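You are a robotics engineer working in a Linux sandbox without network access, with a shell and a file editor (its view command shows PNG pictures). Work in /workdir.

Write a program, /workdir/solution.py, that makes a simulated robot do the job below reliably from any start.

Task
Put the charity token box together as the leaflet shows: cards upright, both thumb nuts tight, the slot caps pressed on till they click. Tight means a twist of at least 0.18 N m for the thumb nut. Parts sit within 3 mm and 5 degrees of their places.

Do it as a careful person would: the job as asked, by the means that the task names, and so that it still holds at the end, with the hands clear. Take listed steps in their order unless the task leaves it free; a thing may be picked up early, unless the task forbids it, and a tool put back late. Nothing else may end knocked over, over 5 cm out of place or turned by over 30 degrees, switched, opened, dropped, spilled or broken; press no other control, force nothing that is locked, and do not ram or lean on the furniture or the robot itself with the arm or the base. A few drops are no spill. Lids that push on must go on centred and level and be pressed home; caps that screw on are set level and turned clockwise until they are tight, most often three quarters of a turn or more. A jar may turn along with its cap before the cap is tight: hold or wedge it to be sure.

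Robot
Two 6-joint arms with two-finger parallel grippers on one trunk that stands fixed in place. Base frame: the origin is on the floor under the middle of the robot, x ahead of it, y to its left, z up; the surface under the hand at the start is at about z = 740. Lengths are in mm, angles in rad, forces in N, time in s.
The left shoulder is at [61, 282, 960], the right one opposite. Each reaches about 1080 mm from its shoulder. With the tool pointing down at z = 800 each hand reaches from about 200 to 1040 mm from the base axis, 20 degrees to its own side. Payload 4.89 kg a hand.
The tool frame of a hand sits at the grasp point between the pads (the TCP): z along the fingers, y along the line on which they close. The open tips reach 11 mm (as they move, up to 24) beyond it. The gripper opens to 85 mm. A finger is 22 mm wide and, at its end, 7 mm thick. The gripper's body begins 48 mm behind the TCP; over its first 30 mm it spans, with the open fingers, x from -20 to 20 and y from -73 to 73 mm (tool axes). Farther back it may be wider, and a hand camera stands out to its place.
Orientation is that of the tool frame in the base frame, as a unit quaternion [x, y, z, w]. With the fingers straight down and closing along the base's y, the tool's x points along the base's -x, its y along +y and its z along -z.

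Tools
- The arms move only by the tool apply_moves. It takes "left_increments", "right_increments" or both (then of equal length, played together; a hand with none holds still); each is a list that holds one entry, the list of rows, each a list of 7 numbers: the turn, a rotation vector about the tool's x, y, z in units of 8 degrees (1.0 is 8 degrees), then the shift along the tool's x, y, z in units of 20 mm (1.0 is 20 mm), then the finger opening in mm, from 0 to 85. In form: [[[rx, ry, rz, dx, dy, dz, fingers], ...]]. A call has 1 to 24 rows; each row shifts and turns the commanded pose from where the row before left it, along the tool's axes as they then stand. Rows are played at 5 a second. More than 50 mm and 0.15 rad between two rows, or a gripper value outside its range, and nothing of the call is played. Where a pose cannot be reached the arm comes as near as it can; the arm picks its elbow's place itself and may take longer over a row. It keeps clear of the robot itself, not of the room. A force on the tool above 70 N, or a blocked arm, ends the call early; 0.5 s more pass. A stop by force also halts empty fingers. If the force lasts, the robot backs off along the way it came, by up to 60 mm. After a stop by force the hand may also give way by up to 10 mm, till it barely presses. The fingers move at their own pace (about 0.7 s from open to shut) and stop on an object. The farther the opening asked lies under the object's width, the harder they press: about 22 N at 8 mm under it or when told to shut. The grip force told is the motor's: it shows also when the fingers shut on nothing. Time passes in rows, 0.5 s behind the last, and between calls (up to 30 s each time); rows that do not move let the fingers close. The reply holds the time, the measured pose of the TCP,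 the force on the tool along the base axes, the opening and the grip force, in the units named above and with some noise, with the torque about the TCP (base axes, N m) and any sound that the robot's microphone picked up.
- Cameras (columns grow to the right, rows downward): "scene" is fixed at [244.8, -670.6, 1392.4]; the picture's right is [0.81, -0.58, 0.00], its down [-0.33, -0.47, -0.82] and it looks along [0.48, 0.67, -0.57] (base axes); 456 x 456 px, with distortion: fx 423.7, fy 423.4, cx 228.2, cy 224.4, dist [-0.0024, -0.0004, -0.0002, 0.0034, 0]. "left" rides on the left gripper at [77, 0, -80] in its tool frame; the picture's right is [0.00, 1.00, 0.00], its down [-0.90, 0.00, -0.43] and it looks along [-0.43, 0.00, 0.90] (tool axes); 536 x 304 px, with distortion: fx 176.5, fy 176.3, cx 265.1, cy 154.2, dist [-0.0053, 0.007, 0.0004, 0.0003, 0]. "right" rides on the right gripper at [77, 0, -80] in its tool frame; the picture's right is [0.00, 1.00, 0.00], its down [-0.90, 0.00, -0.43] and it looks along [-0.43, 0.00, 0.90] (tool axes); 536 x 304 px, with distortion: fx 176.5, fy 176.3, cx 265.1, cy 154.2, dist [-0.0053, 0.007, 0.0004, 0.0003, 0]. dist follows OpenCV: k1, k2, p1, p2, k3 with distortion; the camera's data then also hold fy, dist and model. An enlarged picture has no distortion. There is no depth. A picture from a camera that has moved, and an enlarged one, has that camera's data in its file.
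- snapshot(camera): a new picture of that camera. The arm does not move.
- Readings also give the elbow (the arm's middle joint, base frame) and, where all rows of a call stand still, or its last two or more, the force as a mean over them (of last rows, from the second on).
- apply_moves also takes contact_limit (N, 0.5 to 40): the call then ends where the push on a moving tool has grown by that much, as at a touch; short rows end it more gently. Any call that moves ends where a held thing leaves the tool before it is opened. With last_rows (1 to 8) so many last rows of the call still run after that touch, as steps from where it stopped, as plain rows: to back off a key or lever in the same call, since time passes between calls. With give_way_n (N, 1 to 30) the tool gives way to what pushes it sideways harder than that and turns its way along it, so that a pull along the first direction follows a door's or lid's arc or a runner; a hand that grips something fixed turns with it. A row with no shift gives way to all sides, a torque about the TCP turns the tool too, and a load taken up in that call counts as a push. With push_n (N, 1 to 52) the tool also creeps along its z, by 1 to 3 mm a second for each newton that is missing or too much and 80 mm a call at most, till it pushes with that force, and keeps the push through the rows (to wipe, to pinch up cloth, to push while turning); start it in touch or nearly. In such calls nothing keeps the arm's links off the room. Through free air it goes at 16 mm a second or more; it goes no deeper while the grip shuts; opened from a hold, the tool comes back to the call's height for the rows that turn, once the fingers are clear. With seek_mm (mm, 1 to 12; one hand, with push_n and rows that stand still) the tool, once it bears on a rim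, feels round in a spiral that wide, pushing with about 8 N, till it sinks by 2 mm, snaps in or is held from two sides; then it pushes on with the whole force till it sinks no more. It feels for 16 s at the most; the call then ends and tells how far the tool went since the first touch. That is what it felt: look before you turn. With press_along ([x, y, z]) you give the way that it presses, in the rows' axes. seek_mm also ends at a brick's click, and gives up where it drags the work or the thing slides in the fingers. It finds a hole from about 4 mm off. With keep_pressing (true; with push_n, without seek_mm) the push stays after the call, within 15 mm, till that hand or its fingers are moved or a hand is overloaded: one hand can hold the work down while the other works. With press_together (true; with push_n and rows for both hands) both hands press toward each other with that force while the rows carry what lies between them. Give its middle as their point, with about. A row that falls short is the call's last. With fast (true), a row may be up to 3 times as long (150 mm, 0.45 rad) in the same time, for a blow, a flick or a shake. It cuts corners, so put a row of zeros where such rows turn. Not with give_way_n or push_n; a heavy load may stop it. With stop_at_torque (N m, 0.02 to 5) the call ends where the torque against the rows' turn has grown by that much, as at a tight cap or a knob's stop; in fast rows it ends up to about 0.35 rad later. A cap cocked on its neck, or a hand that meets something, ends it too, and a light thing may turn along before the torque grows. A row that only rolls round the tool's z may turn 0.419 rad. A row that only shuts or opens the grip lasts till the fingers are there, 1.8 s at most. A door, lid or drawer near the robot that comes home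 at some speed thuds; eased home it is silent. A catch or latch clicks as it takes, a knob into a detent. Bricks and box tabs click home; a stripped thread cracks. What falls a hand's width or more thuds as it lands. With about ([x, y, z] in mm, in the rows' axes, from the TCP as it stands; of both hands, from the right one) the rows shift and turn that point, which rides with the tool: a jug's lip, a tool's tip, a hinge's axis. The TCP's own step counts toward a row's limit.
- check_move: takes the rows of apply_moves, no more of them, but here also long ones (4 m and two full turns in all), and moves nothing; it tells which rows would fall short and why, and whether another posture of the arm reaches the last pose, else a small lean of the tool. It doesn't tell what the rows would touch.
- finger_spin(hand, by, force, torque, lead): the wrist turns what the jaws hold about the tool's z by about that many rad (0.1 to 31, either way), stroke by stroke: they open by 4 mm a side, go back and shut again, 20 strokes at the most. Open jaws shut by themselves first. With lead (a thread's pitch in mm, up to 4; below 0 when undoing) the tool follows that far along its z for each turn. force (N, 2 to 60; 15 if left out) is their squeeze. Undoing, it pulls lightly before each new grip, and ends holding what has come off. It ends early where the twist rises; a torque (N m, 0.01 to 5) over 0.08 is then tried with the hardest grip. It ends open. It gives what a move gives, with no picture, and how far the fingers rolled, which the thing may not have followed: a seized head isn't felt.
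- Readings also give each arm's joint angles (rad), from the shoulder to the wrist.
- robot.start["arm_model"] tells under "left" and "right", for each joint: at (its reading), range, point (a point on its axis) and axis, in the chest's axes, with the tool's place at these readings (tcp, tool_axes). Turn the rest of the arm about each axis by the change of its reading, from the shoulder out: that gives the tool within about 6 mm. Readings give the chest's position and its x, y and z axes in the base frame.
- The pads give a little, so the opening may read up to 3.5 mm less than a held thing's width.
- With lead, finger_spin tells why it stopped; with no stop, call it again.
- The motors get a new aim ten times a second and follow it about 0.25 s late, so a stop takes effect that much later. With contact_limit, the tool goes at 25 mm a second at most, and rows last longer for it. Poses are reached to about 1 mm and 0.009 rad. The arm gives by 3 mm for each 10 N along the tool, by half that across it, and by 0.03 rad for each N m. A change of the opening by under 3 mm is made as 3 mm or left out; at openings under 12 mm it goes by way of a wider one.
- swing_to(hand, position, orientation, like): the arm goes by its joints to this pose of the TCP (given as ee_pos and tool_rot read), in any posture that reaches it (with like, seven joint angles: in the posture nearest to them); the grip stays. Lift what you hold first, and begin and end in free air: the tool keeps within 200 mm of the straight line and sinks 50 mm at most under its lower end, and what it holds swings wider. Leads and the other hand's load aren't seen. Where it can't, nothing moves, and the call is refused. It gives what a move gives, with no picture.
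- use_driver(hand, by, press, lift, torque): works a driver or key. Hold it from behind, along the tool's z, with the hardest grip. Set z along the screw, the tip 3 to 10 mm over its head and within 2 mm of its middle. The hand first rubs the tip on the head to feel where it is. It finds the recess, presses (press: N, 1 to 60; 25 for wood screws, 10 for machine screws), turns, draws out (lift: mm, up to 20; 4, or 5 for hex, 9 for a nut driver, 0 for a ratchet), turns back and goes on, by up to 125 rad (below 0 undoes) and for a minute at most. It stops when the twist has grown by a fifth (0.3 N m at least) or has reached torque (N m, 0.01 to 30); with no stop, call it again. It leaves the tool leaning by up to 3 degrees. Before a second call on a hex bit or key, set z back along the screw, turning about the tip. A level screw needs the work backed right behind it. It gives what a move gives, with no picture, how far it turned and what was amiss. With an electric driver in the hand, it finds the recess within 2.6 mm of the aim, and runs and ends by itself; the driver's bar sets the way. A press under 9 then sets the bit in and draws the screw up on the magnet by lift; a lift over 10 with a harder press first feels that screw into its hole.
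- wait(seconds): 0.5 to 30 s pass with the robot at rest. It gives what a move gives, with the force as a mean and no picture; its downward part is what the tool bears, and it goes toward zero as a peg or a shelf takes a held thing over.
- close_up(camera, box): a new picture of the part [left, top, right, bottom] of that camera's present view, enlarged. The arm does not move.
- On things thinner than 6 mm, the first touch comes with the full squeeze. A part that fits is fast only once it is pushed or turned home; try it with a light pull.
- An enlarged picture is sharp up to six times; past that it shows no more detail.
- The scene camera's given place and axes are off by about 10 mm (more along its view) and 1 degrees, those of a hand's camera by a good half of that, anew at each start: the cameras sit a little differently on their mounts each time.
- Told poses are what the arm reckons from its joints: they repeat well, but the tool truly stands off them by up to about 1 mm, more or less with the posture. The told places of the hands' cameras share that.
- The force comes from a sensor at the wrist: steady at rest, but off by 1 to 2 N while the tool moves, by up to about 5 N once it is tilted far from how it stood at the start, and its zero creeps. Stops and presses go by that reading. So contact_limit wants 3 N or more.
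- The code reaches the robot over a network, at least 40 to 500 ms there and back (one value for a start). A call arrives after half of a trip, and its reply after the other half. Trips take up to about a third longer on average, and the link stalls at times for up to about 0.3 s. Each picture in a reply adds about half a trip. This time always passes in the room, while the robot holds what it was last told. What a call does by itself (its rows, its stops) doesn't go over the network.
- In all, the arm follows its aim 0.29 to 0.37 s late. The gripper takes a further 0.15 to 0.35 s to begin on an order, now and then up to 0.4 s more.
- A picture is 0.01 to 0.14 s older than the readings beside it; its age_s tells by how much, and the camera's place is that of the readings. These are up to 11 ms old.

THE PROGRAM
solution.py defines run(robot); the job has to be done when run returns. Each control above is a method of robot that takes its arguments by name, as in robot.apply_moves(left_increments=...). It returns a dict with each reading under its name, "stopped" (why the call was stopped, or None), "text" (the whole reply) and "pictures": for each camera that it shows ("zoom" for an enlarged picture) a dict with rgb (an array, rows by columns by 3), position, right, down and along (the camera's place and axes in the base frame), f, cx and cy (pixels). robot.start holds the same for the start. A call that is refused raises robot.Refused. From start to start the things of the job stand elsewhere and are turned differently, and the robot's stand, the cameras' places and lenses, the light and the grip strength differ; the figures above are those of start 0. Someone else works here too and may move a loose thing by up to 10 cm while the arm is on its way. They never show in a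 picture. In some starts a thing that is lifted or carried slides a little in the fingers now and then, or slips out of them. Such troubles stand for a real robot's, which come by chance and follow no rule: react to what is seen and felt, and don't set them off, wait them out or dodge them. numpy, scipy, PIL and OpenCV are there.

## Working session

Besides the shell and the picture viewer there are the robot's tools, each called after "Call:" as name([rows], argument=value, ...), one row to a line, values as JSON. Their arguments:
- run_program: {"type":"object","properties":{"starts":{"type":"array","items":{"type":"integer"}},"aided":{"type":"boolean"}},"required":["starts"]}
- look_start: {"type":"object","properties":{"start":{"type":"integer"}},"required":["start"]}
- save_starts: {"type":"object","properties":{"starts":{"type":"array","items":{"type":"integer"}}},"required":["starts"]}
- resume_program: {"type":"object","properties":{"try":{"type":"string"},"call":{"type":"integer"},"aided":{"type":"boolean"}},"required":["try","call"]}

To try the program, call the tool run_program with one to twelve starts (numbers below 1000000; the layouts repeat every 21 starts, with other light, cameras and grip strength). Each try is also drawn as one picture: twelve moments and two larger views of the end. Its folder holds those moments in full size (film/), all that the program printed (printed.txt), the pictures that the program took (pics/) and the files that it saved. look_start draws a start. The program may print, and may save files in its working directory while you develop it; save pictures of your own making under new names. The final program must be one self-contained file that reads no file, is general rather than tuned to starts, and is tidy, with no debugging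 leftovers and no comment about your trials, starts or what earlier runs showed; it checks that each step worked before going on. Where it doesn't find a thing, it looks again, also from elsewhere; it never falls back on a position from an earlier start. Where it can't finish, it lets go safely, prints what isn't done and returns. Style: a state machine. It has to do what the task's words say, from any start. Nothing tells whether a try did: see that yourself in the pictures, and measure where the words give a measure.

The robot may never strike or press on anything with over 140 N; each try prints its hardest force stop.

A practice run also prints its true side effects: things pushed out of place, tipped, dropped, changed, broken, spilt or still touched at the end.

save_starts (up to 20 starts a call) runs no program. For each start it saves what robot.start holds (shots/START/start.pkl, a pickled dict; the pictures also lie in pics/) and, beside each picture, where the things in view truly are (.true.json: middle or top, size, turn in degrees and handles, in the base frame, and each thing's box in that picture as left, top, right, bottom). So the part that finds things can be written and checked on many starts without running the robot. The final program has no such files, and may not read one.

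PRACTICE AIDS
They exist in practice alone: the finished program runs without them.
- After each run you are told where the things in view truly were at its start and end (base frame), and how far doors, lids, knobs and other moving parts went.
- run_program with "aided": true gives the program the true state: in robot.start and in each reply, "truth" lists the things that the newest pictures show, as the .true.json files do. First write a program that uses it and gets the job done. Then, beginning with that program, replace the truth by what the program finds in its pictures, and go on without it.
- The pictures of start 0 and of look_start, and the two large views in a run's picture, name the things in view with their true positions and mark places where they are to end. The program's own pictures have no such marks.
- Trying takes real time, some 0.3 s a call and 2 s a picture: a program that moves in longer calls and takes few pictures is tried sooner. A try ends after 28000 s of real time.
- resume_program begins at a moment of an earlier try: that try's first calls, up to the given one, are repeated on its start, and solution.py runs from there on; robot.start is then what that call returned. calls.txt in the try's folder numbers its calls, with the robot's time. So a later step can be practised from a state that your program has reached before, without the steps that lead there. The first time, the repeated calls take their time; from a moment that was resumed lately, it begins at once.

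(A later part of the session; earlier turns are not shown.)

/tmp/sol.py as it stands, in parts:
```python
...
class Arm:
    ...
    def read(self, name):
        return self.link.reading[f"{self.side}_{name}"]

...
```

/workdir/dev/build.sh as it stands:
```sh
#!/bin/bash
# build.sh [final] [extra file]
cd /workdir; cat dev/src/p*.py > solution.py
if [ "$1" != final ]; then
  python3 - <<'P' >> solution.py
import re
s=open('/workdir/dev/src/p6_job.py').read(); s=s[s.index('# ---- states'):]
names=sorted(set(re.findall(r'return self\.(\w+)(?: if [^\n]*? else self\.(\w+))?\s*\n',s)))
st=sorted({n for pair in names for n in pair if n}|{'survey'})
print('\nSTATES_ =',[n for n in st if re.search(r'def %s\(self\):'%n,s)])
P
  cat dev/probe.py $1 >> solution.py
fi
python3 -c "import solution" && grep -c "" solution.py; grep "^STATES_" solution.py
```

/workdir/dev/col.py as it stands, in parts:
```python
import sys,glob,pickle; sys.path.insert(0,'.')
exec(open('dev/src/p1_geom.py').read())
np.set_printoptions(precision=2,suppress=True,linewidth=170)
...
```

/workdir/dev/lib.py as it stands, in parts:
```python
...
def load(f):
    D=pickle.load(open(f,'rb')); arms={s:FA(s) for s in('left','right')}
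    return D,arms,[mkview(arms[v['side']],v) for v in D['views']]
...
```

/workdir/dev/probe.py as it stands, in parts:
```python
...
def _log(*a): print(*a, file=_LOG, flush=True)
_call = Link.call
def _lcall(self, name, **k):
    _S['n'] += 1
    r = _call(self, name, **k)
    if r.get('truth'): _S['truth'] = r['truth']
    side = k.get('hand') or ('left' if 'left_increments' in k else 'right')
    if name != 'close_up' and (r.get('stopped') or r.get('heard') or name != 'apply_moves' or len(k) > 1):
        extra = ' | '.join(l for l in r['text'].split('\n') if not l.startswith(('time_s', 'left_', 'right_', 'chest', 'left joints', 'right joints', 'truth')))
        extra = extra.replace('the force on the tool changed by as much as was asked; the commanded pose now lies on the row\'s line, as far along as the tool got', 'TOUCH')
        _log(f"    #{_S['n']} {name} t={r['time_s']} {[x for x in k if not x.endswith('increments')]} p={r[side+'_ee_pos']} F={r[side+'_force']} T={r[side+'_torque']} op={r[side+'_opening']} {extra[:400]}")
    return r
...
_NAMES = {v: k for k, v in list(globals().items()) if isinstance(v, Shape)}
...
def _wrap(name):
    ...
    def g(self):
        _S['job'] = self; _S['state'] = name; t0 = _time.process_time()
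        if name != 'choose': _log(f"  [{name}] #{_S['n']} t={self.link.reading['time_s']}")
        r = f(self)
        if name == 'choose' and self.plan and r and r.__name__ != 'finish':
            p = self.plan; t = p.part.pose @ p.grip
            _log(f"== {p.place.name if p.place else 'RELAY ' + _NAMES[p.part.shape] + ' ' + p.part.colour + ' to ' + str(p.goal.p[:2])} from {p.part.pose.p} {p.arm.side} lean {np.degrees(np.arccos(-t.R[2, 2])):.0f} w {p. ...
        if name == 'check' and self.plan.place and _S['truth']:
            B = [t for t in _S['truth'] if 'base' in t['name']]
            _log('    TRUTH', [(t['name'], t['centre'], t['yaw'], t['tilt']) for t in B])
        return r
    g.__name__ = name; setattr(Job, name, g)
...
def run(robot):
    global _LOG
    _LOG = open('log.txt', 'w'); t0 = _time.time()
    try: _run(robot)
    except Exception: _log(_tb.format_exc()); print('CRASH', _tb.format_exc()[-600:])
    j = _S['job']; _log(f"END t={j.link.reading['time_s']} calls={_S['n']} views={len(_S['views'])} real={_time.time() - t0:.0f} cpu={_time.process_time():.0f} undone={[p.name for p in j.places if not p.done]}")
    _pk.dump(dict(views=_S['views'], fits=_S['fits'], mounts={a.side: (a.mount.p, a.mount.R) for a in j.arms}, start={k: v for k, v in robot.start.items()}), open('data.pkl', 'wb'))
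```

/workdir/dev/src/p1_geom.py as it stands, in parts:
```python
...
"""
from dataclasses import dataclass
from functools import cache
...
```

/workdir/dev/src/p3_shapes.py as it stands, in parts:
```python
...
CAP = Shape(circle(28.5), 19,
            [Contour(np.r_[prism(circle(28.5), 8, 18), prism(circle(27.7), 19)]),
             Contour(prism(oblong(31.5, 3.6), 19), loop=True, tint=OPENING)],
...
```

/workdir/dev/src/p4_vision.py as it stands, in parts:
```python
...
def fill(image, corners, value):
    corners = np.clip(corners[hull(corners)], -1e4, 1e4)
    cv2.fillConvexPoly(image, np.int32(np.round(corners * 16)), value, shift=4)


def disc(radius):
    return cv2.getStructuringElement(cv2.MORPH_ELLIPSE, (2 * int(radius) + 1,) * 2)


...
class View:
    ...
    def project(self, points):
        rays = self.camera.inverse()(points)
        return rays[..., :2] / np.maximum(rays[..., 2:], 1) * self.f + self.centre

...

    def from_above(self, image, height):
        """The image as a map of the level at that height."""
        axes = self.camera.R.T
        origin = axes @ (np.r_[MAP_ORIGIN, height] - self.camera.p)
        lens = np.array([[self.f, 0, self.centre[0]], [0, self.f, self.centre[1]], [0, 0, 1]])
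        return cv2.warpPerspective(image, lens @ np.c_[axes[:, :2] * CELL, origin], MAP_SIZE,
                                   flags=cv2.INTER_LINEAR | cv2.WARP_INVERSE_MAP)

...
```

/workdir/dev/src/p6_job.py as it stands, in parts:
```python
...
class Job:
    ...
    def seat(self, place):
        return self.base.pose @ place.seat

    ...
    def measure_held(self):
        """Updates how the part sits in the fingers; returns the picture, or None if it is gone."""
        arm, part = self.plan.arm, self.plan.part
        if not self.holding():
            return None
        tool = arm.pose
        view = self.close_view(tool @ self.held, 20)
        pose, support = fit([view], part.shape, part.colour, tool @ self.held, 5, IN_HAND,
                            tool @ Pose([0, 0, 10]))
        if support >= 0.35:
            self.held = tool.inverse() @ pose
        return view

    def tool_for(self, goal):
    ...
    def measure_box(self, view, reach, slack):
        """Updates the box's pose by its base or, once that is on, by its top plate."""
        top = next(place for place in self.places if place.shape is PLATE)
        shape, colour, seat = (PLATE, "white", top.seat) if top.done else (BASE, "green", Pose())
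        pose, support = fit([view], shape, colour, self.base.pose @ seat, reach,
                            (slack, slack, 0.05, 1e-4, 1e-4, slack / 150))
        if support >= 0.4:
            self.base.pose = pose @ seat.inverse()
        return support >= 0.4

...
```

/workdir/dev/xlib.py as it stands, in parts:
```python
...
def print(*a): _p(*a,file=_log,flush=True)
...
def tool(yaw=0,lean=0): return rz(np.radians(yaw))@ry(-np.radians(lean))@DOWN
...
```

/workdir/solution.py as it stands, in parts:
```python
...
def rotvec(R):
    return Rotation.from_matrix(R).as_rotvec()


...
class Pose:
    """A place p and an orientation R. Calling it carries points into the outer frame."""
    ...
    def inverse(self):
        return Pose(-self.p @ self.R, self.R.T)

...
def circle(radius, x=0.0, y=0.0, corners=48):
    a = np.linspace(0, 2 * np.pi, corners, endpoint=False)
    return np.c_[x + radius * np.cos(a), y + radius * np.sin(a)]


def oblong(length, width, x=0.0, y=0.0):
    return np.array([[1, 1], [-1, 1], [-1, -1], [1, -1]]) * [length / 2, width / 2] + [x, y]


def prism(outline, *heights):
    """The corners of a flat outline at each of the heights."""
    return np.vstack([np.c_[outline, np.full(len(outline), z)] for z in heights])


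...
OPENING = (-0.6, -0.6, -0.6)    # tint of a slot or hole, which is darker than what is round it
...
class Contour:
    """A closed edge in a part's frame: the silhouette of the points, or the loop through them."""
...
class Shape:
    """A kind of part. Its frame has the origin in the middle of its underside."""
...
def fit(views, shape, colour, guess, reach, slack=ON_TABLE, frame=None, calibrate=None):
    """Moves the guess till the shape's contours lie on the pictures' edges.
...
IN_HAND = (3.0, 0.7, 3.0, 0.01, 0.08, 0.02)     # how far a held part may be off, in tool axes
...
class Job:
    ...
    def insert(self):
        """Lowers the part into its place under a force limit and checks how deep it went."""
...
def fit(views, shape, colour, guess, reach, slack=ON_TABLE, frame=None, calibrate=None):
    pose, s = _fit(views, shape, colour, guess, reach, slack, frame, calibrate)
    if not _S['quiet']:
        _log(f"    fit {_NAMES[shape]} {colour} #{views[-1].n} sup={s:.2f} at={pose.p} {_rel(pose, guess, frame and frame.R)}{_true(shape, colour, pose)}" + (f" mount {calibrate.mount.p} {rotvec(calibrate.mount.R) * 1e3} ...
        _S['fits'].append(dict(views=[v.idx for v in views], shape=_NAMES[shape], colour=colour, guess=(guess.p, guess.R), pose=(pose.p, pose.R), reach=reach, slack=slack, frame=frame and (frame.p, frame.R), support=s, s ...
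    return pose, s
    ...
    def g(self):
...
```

View /workdir/view/v1.png

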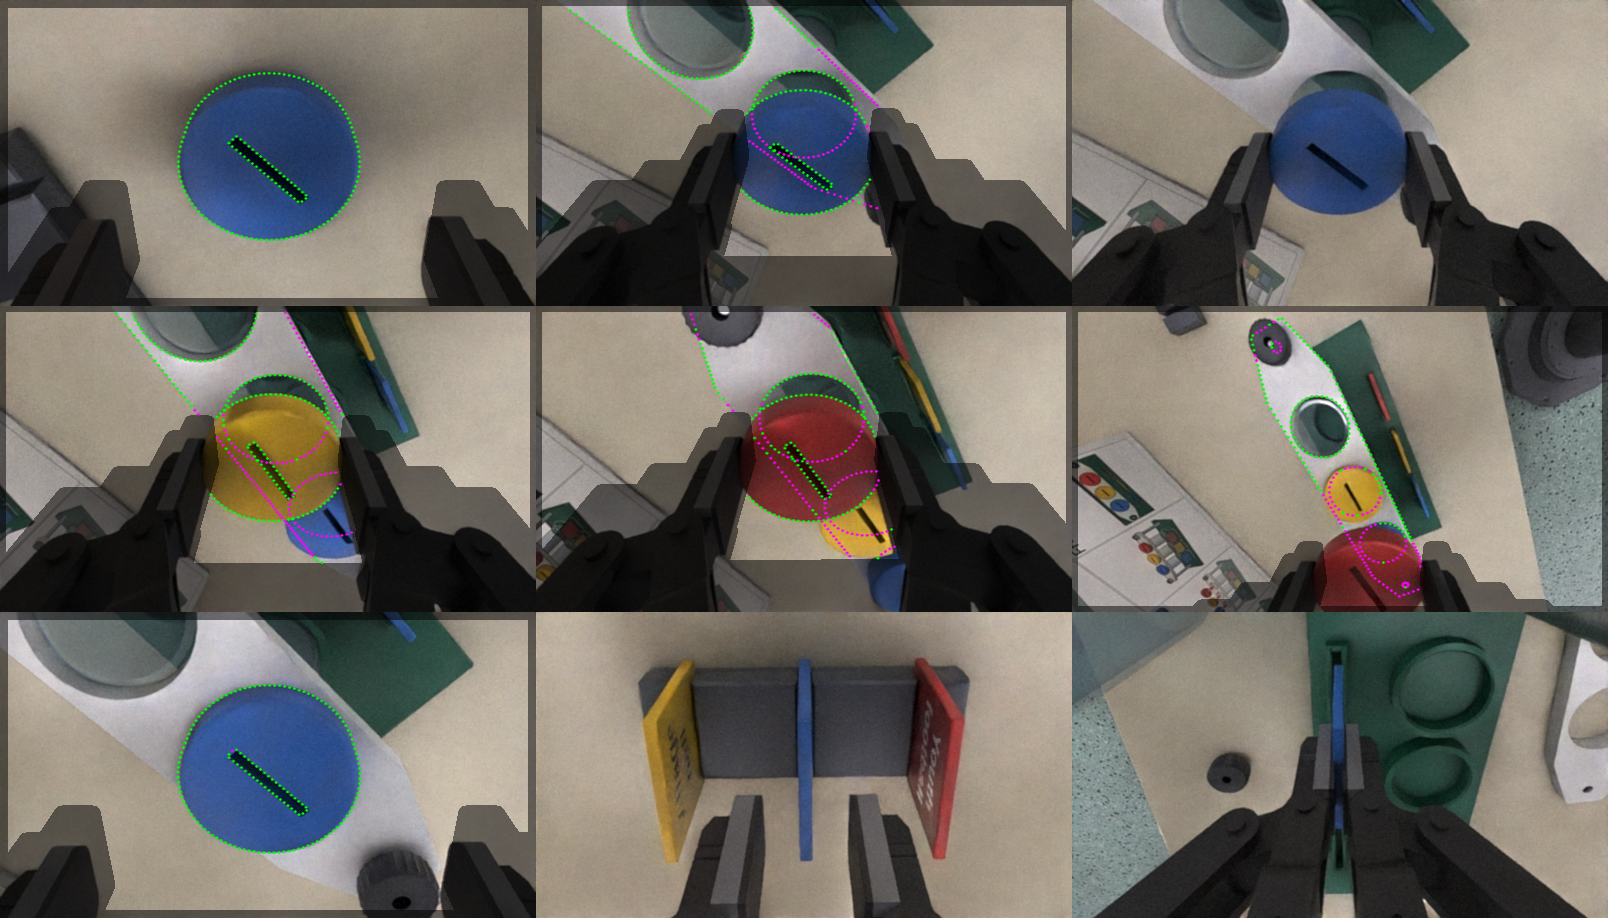

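View /workdir/view/v.png

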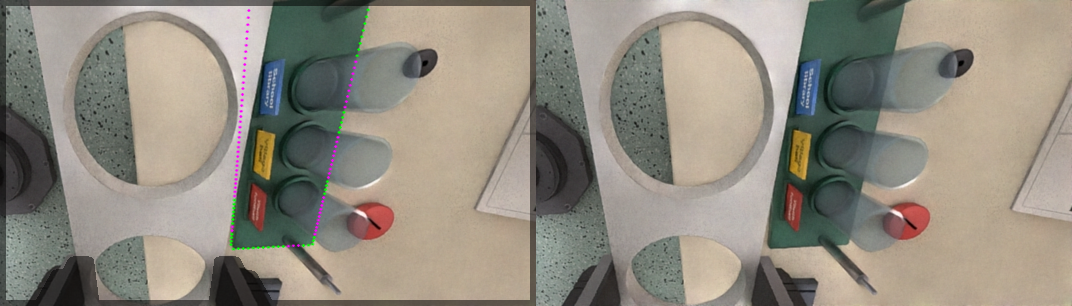

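```bash
cd /workdir; for d in runs/014_*; do echo $d $(stat -c %y $d/solution.py | cut -c12-19) $(stat -c %y $d/data.pkl | cut -c12-19); done
cat > dev/n3.py <<'E'
import sys; sys.path.insert(0,'/workdir/dev')
from lib import *
D,arms,views=load('runs/016_start25/data.pkl')
for s,(p,R) in D['mounts'].items(): arms[s].mount=Pose(p,R)
F=[f for f in D['fits'] if f['shape']=='CAP' and f['state']=='insert']; F=[F[0],F[3],F[4]]
for r,z0,rt,zt,sl,sw,sz in((28.5,8,27.7,18,31.5,3.6,19),(28.5,7,27.7,18,31.5,3.6,19),(28.5,6,27.7,18,31.5,3.6,19),(28.5,7,28.1,18,31.5,3.6,19),(28.5,7,28.5,18,31.5,3.6,19),(28.5,7,27.7,18,32,3.6,18.5),(28.7,7,28.2,18,32,3.6,19),(28.5,8,28.5,18,32,3.6,19),(28.9,8,28.5,18,32,3.6,19)):
    S=Shape(circle(28.5),19,[Contour(np.r_[prism(circle(r),z0,zt),prism(circle(rt),19)]),Contour(prism(oblong(sl,sw),sz),loop=True,tint=OPENING)])
    out=[]
    for f in F:
        v=views[f['views'][0]]; held=v.tool.inverse()@Pose(*f['guess'])
        pose,s=fit([v],S,f['colour'],v.tool@held,5,IN_HAND,v.tool@Pose([0,0,10]))
        h=v.tool.inverse()@pose; out.append(np.r_[h.p-held.p,np.degrees(rotvec(h.R@held.R.T))[1]])
    print(r,z0,rt,zt,sl,sw,sz,*out)
for f in D['fits']:
    if f['state']=='insert' and f['frame']:
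        v=views[f['views'][0]]; g=v.tool.inverse()@Pose(*f['guess']); h=v.tool.inverse()@Pose(*f['pose'])
        print(f['shape'],v.arm.side,g.p,h.p,v.tool.R[:,0])
E
python3 dev/n3.py
```

```text
runs/014_start25 15:26:01 15:27:25
runs/014_start26 15:26:01 15:27:29
runs/014_start29 15:26:20 15:27:42
runs/014_start33 15:26:01 15:27:22
runs/014_start34 15:26:01 15:27:23
runs/014_start40 15:26:20 15:27:49
28.5 8 27.7 18 31.5 3.6 19 [ 1.45 -0.91 -1.09  1.23] [ 1.05 -0.87 -0.58  0.06] [ 0.33 -0.68 -0.85  0.23]
28.5 7 27.7 18 31.5 3.6 19 [ 0.76 -0.81 -0.52  1.08] [ 0.45 -0.76 -0.16  0.35] [-0.3  -0.58 -0.4   0.48]
28.5 6 27.7 18 31.5 3.6 19 [-0.17 -0.78  0.25  0.78] [-0.34 -0.7   0.44  0.32] [-0.95 -0.49  0.06  0.66]
28.5 7 28.1 18 31.5 3.6 19 [ 0.77 -0.9  -0.29  1.47] [ 0.45 -0.8   0.12  0.71] [-0.37 -0.62 -0.06  0.78]
28.5 7 28.5 18 31.5 3.6 19 [ 1.24 -0.87 -0.55  2.22] [ 0.51 -0.88  0.33  1.1 ] [-0.21 -0.63  0.03  1.31]
28.5 7 27.7 18 32 3.6 18.5 [ 1.31 -0.93 -1.15  1.89] [ 0.78 -0.85 -0.49  0.75] [ 0.04 -0.66 -0.74  0.9 ]
28.7 7 28.2 18 32 3.6 19 [ 0.41 -0.85  0.06  1.55] [-0.01 -0.79  0.57  0.67] [-0.85 -0.63  0.4   0.71]
28.5 8 28.5 18 32 3.6 19 [ 1.87 -1.1  -1.03  2.07] [ 1.13 -1.04 -0.11  0.72] [ 0.4  -0.79 -0.38  0.97]
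28.9 8 28.5 18 32 3.6 19 [ 0.84 -1.12 -0.11  1.63] [ 0.09 -0.98  0.79  0.39] [-0.62 -0.8   0.47  0.59]
CARD right [-0.06  0.21 49.  ] [ 0.66  0.03 49.17] [-0.01  1.   -0.  ]
CARD right [-0.16  0.14 47.9 ] [-0.61 -0.12 47.65] [ 0.01 -1.   -0.  ]
CARD right [ 1.18 -0.26 47.49] [ 0.85 -0.27 47.36] [ 0.02 -1.   -0.01]
TUBE right [ 0.39 -0.32 90.9 ] [-0.13 -0.77 91.21] [-0.7  -0.72 -0.01]
TUBE left [ 0.66  0.21 91.1 ] [ 0.51  0.4  92.22] [-0.51  0.86 -0.  ]
TUBE left [ 0.62 -0.09 91.6 ] [-0.01  0.67 92.21] [-0.51  0.86 -0.01]
PLATE left [ 0.54  0.2  22.57] [ 0.8   0.26 22.29] [-0.02  1.   -0.09]
NUT left [ 0.03 -0.27 25.7 ] [-0.1  -0.03 25.84] [-0.97  0.24 -0.  ]
NUT right [ 0.    0.61 27.2 ] [-0.1   0.16 27.73] [-0.96 -0.27 -0.  ]
CAP right [-0.02  0.58 27.92] [ 1.81 -0.17 26.43] [-0.7  -0.72  0.  ]
CAP right [ 1.81 -0.17 26.43] [ 1.85 -0.41 26.32] [-0.69 -0.72 -0.03]
CAP right [ 1.85 -0.41 26.32] [ 1.5  -0.3  26.35] [-0.69 -0.72 -0.03]
CAP right [ 0.35  0.6  28.  ] [ 1.55 -0.21 27.27] [-0.48 -0.88 -0.  ]
CAP right [-0.2   0.33 27.7 ] [ 0.19 -0.33 26.8 ] [-0.47 -0.88  0.  ]
```

```bash
cd /workdir && python3 - <<'E'
p='dev/src/p3_shapes.py'; s=open(p).read()
s=s.replace("prism(circle(28.5), 8, 18)","prism(circle(28.5), 6.5, 18)")
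open(p,'w').write(s)
p='dev/src/p4_vision.py'; s=open(p).read()
s=s.replace('''    def from_above(self''','''    def without(self, solids):
        """The same view with what the solids cover left out."""
        view, covered = copy(self), np.zeros_like(self.free)
        for corners in solids:
            fill(covered, self.project(corners), 1)
        view.free = self.free * (1 - cv2.dilate(covered, disc(5)))
        return view

    def from_above(self''')
open(p,'w').write(s)
p='dev/src/p1_geom.py'; s=open(p).read()
s=s.replace("from dataclasses import","from copy import copy\nfrom dataclasses import")
open(p,'w').write(s)
p='dev/src/p6_job.py'; s=open(p).read()
s=s.replace('''        pose, support = fit([view], shape, colour, self.base.pose @ seat, reach,
''','''        above = self.places[self.places.index(top) + 1:] if top.done else self.places
        solids = [self.seat(place)(place.shape.corners) for place in above if place.part]
        if self.held:
            solids.append(view.tool(view.arm.load))
        pose, support = fit([view.without(solids)], shape, colour, self.base.pose @ seat, reach,
''')
s=s.replace('''            self.held = tool.inverse() @ pose
        return view''','''            self.held = tool.inverse() @ pose
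            arm.load = self.held(part.shape.corners)
        return view''')
open(p,'w').write(s)
p='dev/probe.py'; s=open(p).read()
s=s.replace('''    r = _call(self, name, **k)
''','''    t0 = _time.time(); s0 = self.reading['time_s']
    r = _call(self, name, **k)
    a = _S.setdefault('cost', {}).setdefault(name + ('+' + sorted(k)[-1] if 'push_n' in k else ''), [0, 0, 0]); a[0] += 1; a[1] += round(_time.time() - t0); a[2] += round(self.reading['time_s'] - s0)
''')
s=s.replace('''undone={[p.name for p in j.places if not p.done]}")''','''undone={[p.name for p in j.places if not p.done]}"); _log('COST', _S['cost'])''')
s=s.replace('''        if name == 'check' and self.plan.place and _S['truth']:
            B = [t for t in _S['truth'] if 'base' in t['name']]
            _log('    TRUTH', [(t['name'], t['centre'], t['yaw'], t['tilt']) for t in B])
''','''        if name == 'search' and _S['truth']:
            key = {'CARD': 'cause', 'CAP': 'slot', 'TUBE': 'tube', 'NUT': 'nut', 'PLATE': 'plate'}[_NAMES[self.plan.part.shape]]
            _log('    TRUTH', [(t['name'], t['centre'], t['yaw'], t['tilt']) for t in _S['truth'] if key in t['name']])
''')
open(p,'w').write(s)
E
dev/build.sh
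cat > dev/sum.sh <<'E'
#!/bin/bash
# sum.sh NNN : what was unusual in each run of the batch
for d in /workdir/runs/$1_*; do echo "#### $(basename $d) $(cat $d/printed.txt | head -3)"; grep -E "MOVED|UNSEEN|RELAY|TRUTH|\[(search|dropped|recover|give_up)\]|heard: [^s]|stopped in row [0-9]+ \([a-z]+ hand\): ([^Ti]|it[^ ]|it [^s])|Traceback|Error|^END" $d/log.txt | cut -c1-${2:-200} | head -${3:-12}; done
E
chmod +x dev/sum.sh
```

```text
1279
STATES_ = ['calibrate', 'carry', 'check', 'choose', 'dropped', 'finish', 'insert', 'locate', 'pick', 'press', 'search', 'set_down', 'survey', 'take_stock', 'tighten']
```

Call:
run_program(starts=[0,1,2,3,4,5,6,7,8,9,10,11], aided=true)

```text
start 0: the program ran to its end; ended at 262 s after 175 calls; force stops 0; side effects: wj tok card2 is still touched; picture: runs/017_start0/film.png
truly, at the start (base frame, mm): token tube middle [716.0, 369.0, 791.0], turned 16.0 degrees; token tube middle [913.0, 356.0, 791.0], turned -124.0 degrees; token tube middle [791.0, 441.0, 791.0], turned -11.0 degrees; top plate middle [773.0, 216.0, 746.0], turned -3.0 degrees; blue cause card middle [950.0, -248.0, 770.0], turned 28.0 degrees; yellow cause card middle [969.0, -285.0, 770.0], turned 28.0 degrees; red cause card middle [930.0, -211.0, 770.0], turned 28.0 degrees; thumb nut middle [842.0, -332.0, 748.0], turned -1.0 degrees; thumb nut middle [691.0, -64.0, 748.0], turned -151.0 degrees; blue slot cap middle [725.0, -210.0, 749.0], turned 37.0 degrees; yellow slot cap middle [933.0, -121.0, 749.0], turned 63.0 degrees; red slot cap middle [769.0, -434.0, 749.0], turned -8.0 degrees; token box base middle [797.0, 7.0, 809.0], turned -90.0 degrees
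truly, at the end (base frame, mm): token tube middle [716.0, 369.0, 791.0], turned 16.0 degrees; token tube middle [913.0, 356.0, 791.0], turned -124.0 degrees; token tube middle [791.0, 441.0, 791.0], turned -11.0 degrees; top plate middle [773.0, 216.0, 746.0], turned -3.0 degrees; blue cause card middle [754.0, 74.0, 783.0], turned -90.0 degrees; yellow cause card middle [753.0, 7.0, 783.0], turned 89.0 degrees; red cause card middle [754.0, -60.0, 800.0], turned 89.0 degrees; thumb nut middle [842.0, -332.0, 748.0], turned -1.0 degrees; thumb nut middle [691.0, -64.0, 748.0], turned -151.0 degrees; blue slot cap middle [725.0, -210.0, 749.0], turned 37.0 degrees; yellow slot cap middle [933.0, -121.0, 749.0], turned 63.0 degrees; red slot cap middle [769.0, -434.0, 749.0], turned -8.0 degrees; token box base middle [797.0, 7.0, 809.0], turned -90.0 degrees; card rack middle [950.0, -249.0, 748.0], turned -62.0 degrees; token box leaflet middle [1151.0, 134.0, 873.0], turned -107.0 degrees
Not done: the red card does not go in

start 1: the program ran to its end; ended at 327 s after 186 calls; force stops 0; side effects: wj tok plate is still touched; picture: runs/017_start1/film.png
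truly, at the start (base frame, mm): token tube middle [1065.0, 437.0, 791.0], turned 173.0 degrees; token tube middle [819.0, 375.0, 791.0], turned -89.0 degrees; token tube middle [1006.0, 352.0, 791.0], turned -36.0 degrees; top plate middle [868.0, 246.0, 746.0], turned -5.0 degrees; blue cause card middle [842.0, -199.0, 770.0], turned -10.0 degrees; yellow cause card middle [835.0, -240.0, 770.0], turned -10.0 degrees; red cause card middle [849.0, -157.0, 770.0], turned -10.0 degrees; thumb nut middle [691.0, -341.0, 748.0], turned 69.0 degrees; thumb nut middle [634.0, -202.0, 748.0], turned -136.0 degrees; blue slot cap middle [921.0, -262.0, 749.0], turned 177.0 degrees; yellow slot cap middle [860.0, -395.0, 749.0], turned 32.0 degrees; red slot cap middle [774.0, -331.0, 749.0], turned -4.0 degrees; token box base middle [819.0, 48.0, 809.0], turned -97.0 degrees; card rack middle [842.0, -199.0, 748.0], turned -100.0 degrees
truly, at the end (base frame, mm): token tube middle [844.0, 114.0, 809.0], turned 96.0 degrees; token tube middle [829.0, -22.0, 809.0], turned -146.0 degrees; token tube middle [837.0, 46.0, 809.0], turned -101.0 degrees; top plate middle [644.0, 62.0, 998.0], turned -100.0 degrees; blue cause card middle [783.0, 121.0, 783.0], turned -97.0 degrees; yellow cause card middle [775.0, 54.0, 783.0], turned 83.0 degrees; red cause card middle [767.0, -14.0, 783.0], turned 83.0 degrees; thumb nut middle [691.0, -341.0, 748.0], turned 69.0 degrees; thumb nut middle [634.0, -202.0, 748.0], turned -136.0 degrees; blue slot cap middle [921.0, -262.0, 749.0], turned 177.0 degrees; yellow slot cap middle [860.0, -395.0, 749.0], turned 32.0 degrees; red slot cap middle [774.0, -331.0, 749.0], turned -4.0 degrees; token box base middle [819.0, 48.0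, 809.0], turned -97.0 degrees; card rack middle [842.0, -199.0, 748.0], turned -100.0 degrees
Not done: the box is not where it was

start 2: the program ran to its end; ended at 908 s after 316 calls; force stops 0; side effects: none; picture: runs/017_start2/film.png
truly, at the start (base frame, mm): token tube middle [639.0, 517.0, 791.0], turned 78.0 degrees; token tube middle [800.0, 422.0, 791.0], turned 47.0 degrees; token tube middle [857.0, 510.0, 791.0], turned -78.0 degrees; top plate middle [754.0, 312.0, 746.0], turned 7.0 degrees; blue cause card middle [917.0, -129.0, 770.0], turned -21.0 degrees; yellow cause card middle [901.0, -169.0, 770.0], turned -21.0 degrees; red cause card middle [932.0, -90.0, 770.0], turned -21.0 degrees; thumb nut middle [703.0, -212.0, 748.0], turned -129.0 degrees; thumb nut middle [935.0, -10.0, 748.0], turned 66.0 degrees; blue slot cap middle [909.0, -310.0, 749.0], turned -87.0 degrees; yellow slot cap middle [684.0, 75.0, 749.0], turned -80.0 degrees; red slot cap middle [808.0, -130.0, 749.0], turned -61.0 degrees; token box base middle [797.0, 115.0, 809.0], turned -84.0 degrees
truly, at the end (base frame, mm): token tube middle [822.0, 50.0, 809.0], turned 15.0 degrees; token tube middle [815.0, 117.0, 809.0], turned -15.0 degrees; token tube middle [808.0, 185.0, 809.0], turned -156.0 degrees; top plate middle [814.0, 117.0, 862.0], turned -84.0 degrees; blue cause card middle [746.0, 178.0, 783.0], turned -84.0 degrees; yellow cause card middle [753.0, 111.0, 783.0], turned 96.0 degrees; red cause card middle [760.0, 44.0, 783.0], turned -83.0 degrees; thumb nut middle [800.0, 251.0, 876.0], turned -113.0 degrees; thumb nut middle [829.0, -17.0, 876.0], turned -33.0 degrees; blue slot cap middle [807.0, 185.0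, 872.0], turned -82.0 degrees; yellow slot cap middle [814.0, 117.0, 872.0], turned -83.0 degrees; red slot cap middle [821.0, 50.0, 872.0], turned -84.0 degrees

start 3: the program ran to its end; ended at 917 s after 310 calls; force stops 0; side effects: none; picture: runs/017_start3/film.png
truly, at the start (base frame, mm): token tube middle [790.0, 352.0, 791.0], turned 73.0 degrees; token tube middle [931.0, 276.0, 791.0], turned 36.0 degrees; token tube middle [761.0, 257.0, 791.0], turned -92.0 degrees; top plate middle [803.0, 171.0, 746.0], turned 0.0 degrees; blue cause card middle [846.0, -315.0, 770.0], turned -35.0 degrees; yellow cause card middle [822.0, -350.0, 770.0], turned -35.0 degrees; red cause card middle [870.0, -281.0, 770.0], turned -35.0 degrees; thumb nut middle [640.0, -390.0, 748.0], turned -16.0 degrees; thumb nut middle [700.0, -215.0, 748.0], turned -179.0 degrees; blue slot cap middle [954.0, -113.0, 749.0], turned 103.0 degrees; yellow slot cap middle [696.0, -130.0, 749.0], turned 78.0 degrees; red slot cap middle [721.0, -346.0, 749.0], turned -177.0 degrees
truly, at the end (base frame, mm): token tube middle [845.0, -35.0, 809.0], turned 3.0 degrees; token tube middle [848.0, 34.0, 809.0], turned -29.0 degrees; token tube middle [841.0, -103.0, 809.0], turned -129.0 degrees; top plate middle [845.0, -35.0, 862.0], turned 88.0 degrees; blue cause card middle [785.0, 36.0, 783.0], turned -92.0 degrees; yellow cause card middle [783.0, -31.0, 783.0], turned 87.0 degrees; red cause card middle [779.0, -101.0, 783.0], turned 87.0 degrees; thumb nut middle [838.0, -170.0, 876.0], turned -12.0 degrees; thumb nut middle [850.0, 100.0, 876.0], turned 172.0 degrees; blue slot cap middle [848.0, 34.0, 871.0], turned 88.0 degrees; yellow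 slot cap middle [845.0, -35.0, 872.0], turned 88.0 degrees; red slot cap middle [841.0, -102.0, 871.0], turned -92.0 degrees

start 4: the program ran to its end; ended at 262 s after 162 calls; force stops 0; side effects: wj tok plate is still touched; picture: runs/017_start4/film.png
truly, at the start (base frame, mm): token tube middle [648.0, 85.0, 791.0], turned -109.0 degrees; token tube middle [689.0, 266.0, 791.0], turned -135.0 degrees; token tube middle [797.0, 236.0, 791.0], turned -161.0 degrees; top plate middle [918.0, 73.0, 746.0], turned -81.0 degrees; blue cause card middle [912.0, -317.0, 770.0], turned -7.0 degrees; yellow cause card middle [907.0, -359.0, 770.0], turned -7.0 degrees; red cause card middle [917.0, -275.0, 770.0], turned -7.0 degrees; thumb nut middle [911.0, -476.0, 748.0], turned -30.0 degrees; thumb nut middle [668.0, -41.0, 748.0], turned -98.0 degrees; blue slot cap middle [815.0, -324.0, 749.0], turned -75.0 degrees; yellow slot cap middle [655.0, -358.0, 749.0], turned -92.0 degrees; red slot cap middle [821.0, -431.0, 749.0], turned 7.0 degrees; card rack middle [912.0, -317.0, 748.0], turned -97.0 degrees; token box base middle [790.0, -33.0, 809.0], turned -89.0 degrees
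truly, at the end (base frame, mm): token tube middle [809.0, -100.0, 809.0], turned -93.0 degrees; token tube middle [808.0, -33.0, 809.0], turned 171.0 degrees; token tube middle [808.0, 36.0, 809.0], turned 149.0 degrees; top plate middle [614.0, -43.0, 997.0], turned -97.0 degrees; blue cause card middle [746.0, 34.0, 783.0], turned -90.0 degrees; yellow cause card middle [747.0, -35.0, 783.0], turned 90.0 degrees; red cause card middle [747.0, -102.0, 783.0], turned 90.0 degrees; thumb nut middle [911.0, -476.0, 748.0], turned -30.0 degrees; thumb nut middle [668.0, -41.0, 748.0], turned -98.0 degrees; blue slot cap middle [815.0, -324.0, 749.0], turned -75.0 degrees; yellow slot cap middle [655.0, -358.0, 749.0], turned -92.0 degrees; red slot cap middle [821.0, -431.0, 749.0], turned 7.0 degrees; token box base middle [790.0, -33.0, 809.0], turned -89.0 degrees
Not done: the box is not where it was

start 5: the program ran to its end; ended at 860 s after 336 calls; force stops 0; side effects: none; picture: runs/017_start5/film.png
truly, at the start (base frame, mm): token tube middle [696.0, 596.0, 791.0], turned 10.0 degrees; token tube middle [956.0, 370.0, 791.0], turned -82.0 degrees; token tube middle [942.0, 530.0, 791.0], turned 179.0 degrees; top plate middle [688.0, 341.0, 746.0], turned 91.0 degrees; blue cause card middle [859.0, -71.0, 770.0], turned 2.0 degrees; yellow cause card middle [861.0, -113.0, 770.0], turned 2.0 degrees; red cause card middle [858.0, -29.0, 770.0], turned 2.0 degrees; thumb nut middle [767.0, -5.0, 748.0], turned 154.0 degrees; thumb nut middle [961.0, 302.0, 748.0], turned 128.0 degrees; blue slot cap middle [780.0, -239.0, 749.0], turned -34.0 degrees; yellow slot cap middle [1039.0, -167.0, 749.0], turned 121.0 degrees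; red slot cap middle [981.0, 102.0, 749.0], turned -35.0 degrees; token box base middle [831.0, 208.0, 809.0], turned -85.0 degrees; card rack middle [859.0, -71.0, 748.0], turned -88.0 degrees
truly, at the end (base frame, mm): token tube middle [855.0, 141.0, 809.0], turned -48.0 degrees; token tube middle [843.0, 277.0, 809.0], turned -142.0 degrees; token tube middle [849.0, 209.0, 809.0], turned 116.0 degrees; top plate middle [849.0, 208.0, 862.0], turned -85.0 degrees; blue cause card middle [782.0, 271.0, 783.0], turned -85.0 degrees; yellow cause card middle [787.0, 204.0, 783.0], turned -85.0 degrees; red cause card middle [793.0, 136.0, 783.0], turned 95.0 degrees; thumb nut middle [838.0, 344.0, 876.0], turned 135.0 degrees; thumb nut middle [861.0, 75.0, 876.0], turned 141.0 degrees; blue slot cap middle [843.0, 276.0, 872.0], turned -85.0 degrees; yellow slot cap middle [849.0, 208.0, 872.0], turned 95.0 degrees; red slot cap middle [855.0, 141.0, 872.0], turned 95.0 degrees

start 6: the program ran to its end; ended at 475 s after 239 calls; force stops 0; side effects: none; picture: runs/017_start6/film.png
truly, at the start (base frame, mm): token tube middle [610.0, 330.0, 791.0], turned -162.0 degrees; token tube middle [805.0, 309.0, 791.0], turned -92.0 degrees; token tube middle [713.0, 407.0, 791.0], turned -134.0 degrees; top plate middle [943.0, 140.0, 746.0], turned -77.0 degrees; blue cause card middle [863.0, -187.0, 770.0], turned -1.0 degrees; yellow cause card middle [863.0, -229.0, 770.0], turned -1.0 degrees; red cause card middle [864.0, -145.0, 770.0], turned -1.0 degrees; thumb nut middle [642.0, -274.0, 748.0], turned -180.0 degrees; thumb nut middle [925.0, -61.0, 748.0], turned -14.0 degrees; blue slot cap middle [715.0, -236.0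, 749.0], turned -46.0 degrees; yellow slot cap middle [709.0, -331.0, 749.0], turned 19.0 degrees; red slot cap middle [850.0, -357.0, 749.0], turned -27.0 degrees; token box base middle [793.0, 44.0, 809.0], turned -92.0 degrees; card rack middle [863.0, -187.0, 748.0], turned -91.0 degrees
truly, at the end (base frame, mm): token tube middle [610.0, 330.0, 791.0], turned -162.0 degrees; token tube middle [805.0, 309.0, 791.0], turned -92.0 degrees; token tube middle [713.0, 407.0, 791.0], turned -134.0 degrees; top plate middle [943.0, 140.0, 746.0], turned -77.0 degrees; blue cause card middle [866.0, -167.0, 766.0], turned -1.0 degrees; yellow cause card middle [863.0, -229.0, 770.0], turned -1.0 degrees; red cause card middle [864.0, -143.0, 770.0], turned -1.0 degrees; thumb nut middle [642.0, -274.0, 748.0], turned -180.0 degrees; thumb nut middle [925.0, -61.0, 748.0], turned -14.0 degrees; blue slot cap middle [715.0, -236.0, 749.0], turned -46.0 degrees; yellow slot cap middle [709.0, -331.0, 749.0], turned 19.0 degrees; red slot cap middle [850.0, -357.0, 749.0], turned -27.0 degrees; token box base middle [793.0, 44.0, 809.0], turned -92.0 degrees; card rack middle [863.0, -187.0, 748.0], turned -91.0 degrees
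Not done: the blue card does not go in

start 7: the program ran to its end; ended at 846 s after 319 calls; force stops 0; side effects: none; picture: runs/017_start7/film.png
truly, at the start (base frame, mm): token tube middle [710.0, 25.0, 791.0], turned 98.0 degrees; token tube middle [1045.0, 290.0, 791.0], turned -101.0 degrees; token tube middle [814.0, 390.0, 791.0], turned 150.0 degrees; top plate middle [843.0, 192.0, 746.0], turned -1.0 degrees; blue cause card middle [825.0, -302.0, 770.0], turned -26.0 degrees; yellow cause card middle [807.0, -339.0, 770.0], turned -26.0 degrees; red cause card middle [843.0, -264.0, 770.0], turned -26.0 degrees; thumb nut middle [695.0, -126.0, 748.0], turned -28.0 degrees; thumb nut middle [933.0, -175.0, 748.0], turned 82.0 degrees; blue slot cap middle [696.0, -509.0, 749.0], turned -124.0 degrees; yellow slot cap middle [900.0, -528.0, 749.0], turned -18.0 degrees; red slot cap middle [1012.0, -38.0, 749.0], turned 40.0 degrees; card rack middle [825.0, -302.0, 748.0], turned -116.0 degrees
truly, at the end (base frame, mm): token tube middle [845.0, -129.0, 809.0], turned 106.0 degrees; token tube middle [862.0, 7.0, 809.0], turned -169.0 degrees; token tube middle [853.0, -61.0, 809.0], turned 79.0 degrees; top plate middle [853.0, -62.0, 862.0], turned -97.0 degrees; blue cause card middle [799.0, 13.0, 783.0], turned -97.0 degrees; yellow cause card middle [792.0, -55.0, 783.0], turned 83.0 degrees; red cause card middle [784.0, -122.0, 783.0], turned 84.0 degrees; thumb nut middle [869.0, 72.0, 876.0], turned -46.0 degrees; thumb nut middle [838.0, -196.0, 876.0], turned -46.0 degrees; blue slot cap middle [862.0, 6.0, 872.0], turned -96.0 degrees; yellow slot cap middle [853.0, -62.0, 872.0], turned 83.0 degrees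; red slot cap middle [845.0, -129.0, 872.0], turned 83.0 degrees

start 8: the program ran to its end; ended at 844 s after 427 calls; force stops 0; side effects: none; picture: runs/017_start8/film.png
truly, at the start (base frame, mm): token tube middle [783.0, 412.0, 791.0], turned -104.0 degrees; token tube middle [1061.0, 414.0, 791.0], turned 2.0 degrees; token tube middle [901.0, 452.0, 791.0], turned 162.0 degrees; top plate middle [866.0, 304.0, 746.0], turned 1.0 degrees; blue cause card middle [892.0, -199.0, 770.0], turned 18.0 degrees; yellow cause card middle [905.0, -239.0, 770.0], turned 18.0 degrees; red cause card middle [879.0, -159.0, 770.0], turned 18.0 degrees; thumb nut middle [991.0, -61.0, 748.0], turned -173.0 degrees; thumb nut middle [1034.0, 106.0, 748.0], turned 162.0 degrees; blue slot cap middle [730.0, -264.0, 749.0], turned 59.0 degrees; yellow slot cap middle [904.0, -349.0, 749.0], turned 103.0 degrees; red slot cap middle [693.0, -133.0, 749.0], turned 170.0 degrees; card rack middle [892.0, -199.0, 748.0], turned -72.0 degrees; token box base middle [856.0, 95.0, 809.0], turned -93.0 degrees
truly, at the end (base frame, mm): token tube middle [870.0, 26.0, 809.0], turned -171.0 degrees; token tube middle [877.0, 162.0, 809.0], turned -67.0 degrees; token tube middle [874.0, 94.0, 809.0], turned 105.0 degrees; top plate middle [872.0, 95.0, 862.0], turned -93.0 degrees; blue cause card middle [815.0, 166.0, 783.0], turned 87.0 degrees; yellow cause card middle [811.0, 97.0, 783.0], turned 88.0 degrees; red cause card middle [808.0, 30.0, 783.0], turned 87.0 degrees; thumb nut middle [879.0, 229.0, 876.0], turned 179.0 degrees; thumb nut middle [728.0, -38.0, 753.0], turned 135.0 degrees; blue slot cap middle [730.0, -264.0, 749.0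], turned 59.0 degrees; yellow slot cap middle [904.0, -349.0, 749.0], turned 103.0 degrees; red slot cap middle [693.0, -133.0, 749.0], turned 170.0 degrees; card rack middle [892.0, -199.0, 748.0], turned -72.0 degrees; token box base middle [855.0, 95.0, 809.0], turned -93.0 degrees
Not done: the right thumb nut does not go in

start 9: the program ran to its end; ended at 322 s after 187 calls; force stops 0; side effects: wj tok plate is still touched; picture: runs/017_start9/film.png
truly, at the start (base frame, mm): token tube middle [869.0, 423.0, 791.0], turned 69.0 degrees; token tube middle [834.0, 293.0, 791.0], turned 79.0 degrees; token tube middle [1004.0, 31.0, 791.0], turned -125.0 degrees; top plate middle [903.0, 181.0, 746.0], turned -2.0 degrees; blue cause card middle [831.0, -261.0, 770.0], turned -34.0 degrees; yellow cause card middle [808.0, -295.0, 770.0], turned -34.0 degrees; red cause card middle [854.0, -226.0, 770.0], turned -34.0 degrees; thumb nut middle [912.0, -310.0, 748.0], turned -143.0 degrees; thumb nut middle [763.0, -67.0, 748.0], turned 171.0 degrees; blue slot cap middle [804.0, -415.0, 749.0], turned -61.0 degrees; yellow slot cap middle [720.0, -299.0, 749.0], turned -116.0 degrees; red slot cap middle [995.0, -174.0, 749.0], turned -90.0 degrees; card rack middle [831.0, -261.0, 748.0], turned -124.0 degrees
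truly, at the end (base frame, mm): token tube middle [884.0, -25.0, 809.0], turned -6.0 degrees; token tube middle [879.0, -95.0, 809.0], turned 51.0 degrees; token tube middle [888.0, 42.0, 809.0], turned -180.0 degrees; top plate middle [690.0, -5.0, 995.0], turned 94.0 degrees; blue cause card middle [827.0, 45.0, 783.0], turned 86.0 degrees; yellow cause card middle [823.0, -23.0, 783.0], turned 86.0 degrees; red cause card middle [818.0, -91.0, 783.0], turned 86.0 degrees; thumb nut middle [912.0, -310.0, 748.0], turned -143.0 degrees; thumb nut middle [763.0, -67.0, 748.0], turned 171.0 degrees; blue slot cap middle [804.0, -415.0, 749.0], turned -61.0 degrees; yellow slot cap middle [720.0, -299.0, 749.0], turned -116.0 degrees; red slot cap middle [995.0, -174.0, 749.0], turned -90.0 degrees; token box base middle [866.0, -25.0, 809.0], turned -94.0 degrees; card rack middle [831.0, -261.0, 748.0], turned -124.0 degrees
Not done: the box is not where it was

start 10: the program ran to its end; ended at 210 s after 142 calls; force stops 0; side effects: wj tok card2 is still touched; picture: runs/017_start10/film.png
truly, at the start (base frame, mm): token tube middle [963.0, 465.0, 791.0], turned -84.0 degrees; token tube middle [714.0, 586.0, 791.0], turned 78.0 degrees; token tube middle [653.0, 468.0, 791.0], turned 56.0 degrees; top plate middle [865.0, 387.0, 746.0], turned 2.0 degrees; blue cause card middle [825.0, -77.0, 770.0], turned 21.0 degrees; yellow cause card middle [840.0, -116.0, 770.0], turned 21.0 degrees; red cause card middle [810.0, -38.0, 770.0], turned 21.0 degrees; thumb nut middle [674.0, -94.0, 748.0], turned 149.0 degrees; thumb nut middle [988.0, -30.0, 748.0], turned -91.0 degrees; blue slot cap middle [928.0, 93.0, 749.0],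 turned 62.0 degrees; yellow slot cap middle [638.0, 125.0, 749.0], turned -50.0 degrees; red slot cap middle [963.0, -174.0, 749.0], turned 143.0 degrees; card rack middle [825.0, -77.0, 748.0], turned -69.0 degrees
truly, at the end (base frame, mm): token tube middle [963.0, 465.0, 791.0], turned -84.0 degrees; token tube middle [714.0, 586.0, 791.0], turned 78.0 degrees; token tube middle [653.0, 468.0, 791.0], turned 56.0 degrees; top plate middle [865.0, 387.0, 746.0], turned 2.0 degrees; blue cause card middle [739.0, 227.0, 783.0], turned -88.0 degrees; yellow cause card middle [741.0, 159.0, 783.0], turned 92.0 degrees; red cause card middle [744.0, 92.0, 800.0], turned -88.0 degrees; thumb nut middle [674.0, -94.0, 748.0], turned 149.0 degrees; thumb nut middle [988.0, -30.0, 748.0], turned -91.0 degrees; blue slot cap middle [928.0, 93.0, 749.0], turned 62.0 degrees; yellow slot cap middle [638.0, 125.0, 749.0], turned -50.0 degrees; red slot cap middle [963.0, -174.0, 749.0], turned 143.0 degrees; token box base middle [785.0, 161.0, 809.0], turned -88.0 degrees; card rack middle [825.0, -77.0, 748.0], turned -69.0 degrees; token box leaflet middle [1161.0, 275.0, 873.0], turned -83.0 degrees
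Not done: the red card does not go in

start 11: the program ran to its end; ended at 827 s after 307 calls; force stops 0; side effects: none; picture: runs/017_start11/film.png
truly, at the start (base frame, mm): token tube middle [719.0, 407.0, 791.0], turned -79.0 degrees; token tube middle [857.0, 435.0, 791.0], turned 24.0 degrees; token tube middle [698.0, 311.0, 791.0], turned 67.0 degrees; top plate middle [859.0, 229.0, 746.0], turned 1.0 degrees; blue cause card middle [833.0, -213.0, 770.0], turned -14.0 degrees; yellow cause card middle [823.0, -254.0, 770.0], turned -14.0 degrees; red cause card middle [844.0, -172.0, 770.0], turned -14.0 degrees; thumb nut middle [673.0, 175.0, 748.0], turned -24.0 degrees; thumb nut middle [963.0, -46.0, 748.0], turned 107.0 degrees; blue slot cap middle [963.0, -330.0, 749.0], turned -119.0 degrees; yellow slot cap middle [811.0, -465.0, 749.0], turned 73.0 degrees; red slot cap middle [710.0, -222.0, 749.0], turned 98.0 degrees; card rack middle [833.0, -213.0, 748.0], turned -104.0 degrees
truly, at the end (base frame, mm): token tube middle [833.0, 26.0, 809.0], turned -156.0 degrees; token tube middle [833.0, 93.0, 809.0], turned -50.0 degrees; token tube middle [834.0, -43.0, 809.0], turned 17.0 degrees; top plate middle [834.0, 26.0, 862.0], turned -90.0 degrees; blue cause card middle [771.0, 93.0, 783.0], turned -90.0 degrees; yellow cause card middle [772.0, 26.0, 783.0], turned 89.0 degrees; red cause card middle [772.0, -42.0, 783.0], turned 90.0 degrees; thumb nut middle [833.0, 161.0, 876.0], turned -46.0 degrees; thumb nut middle [834.0, -109.0, 876.0], turned -66.0 degrees; blue slot cap middle [834.0, 94.0, 872.0], turned -90.0 degrees; yellow slot cap middle [834.0, 26.0, 872.0], turned 90.0 degrees;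 red slot cap middle [835.0, -42.0, 872.0], turned 91.0 degrees
```

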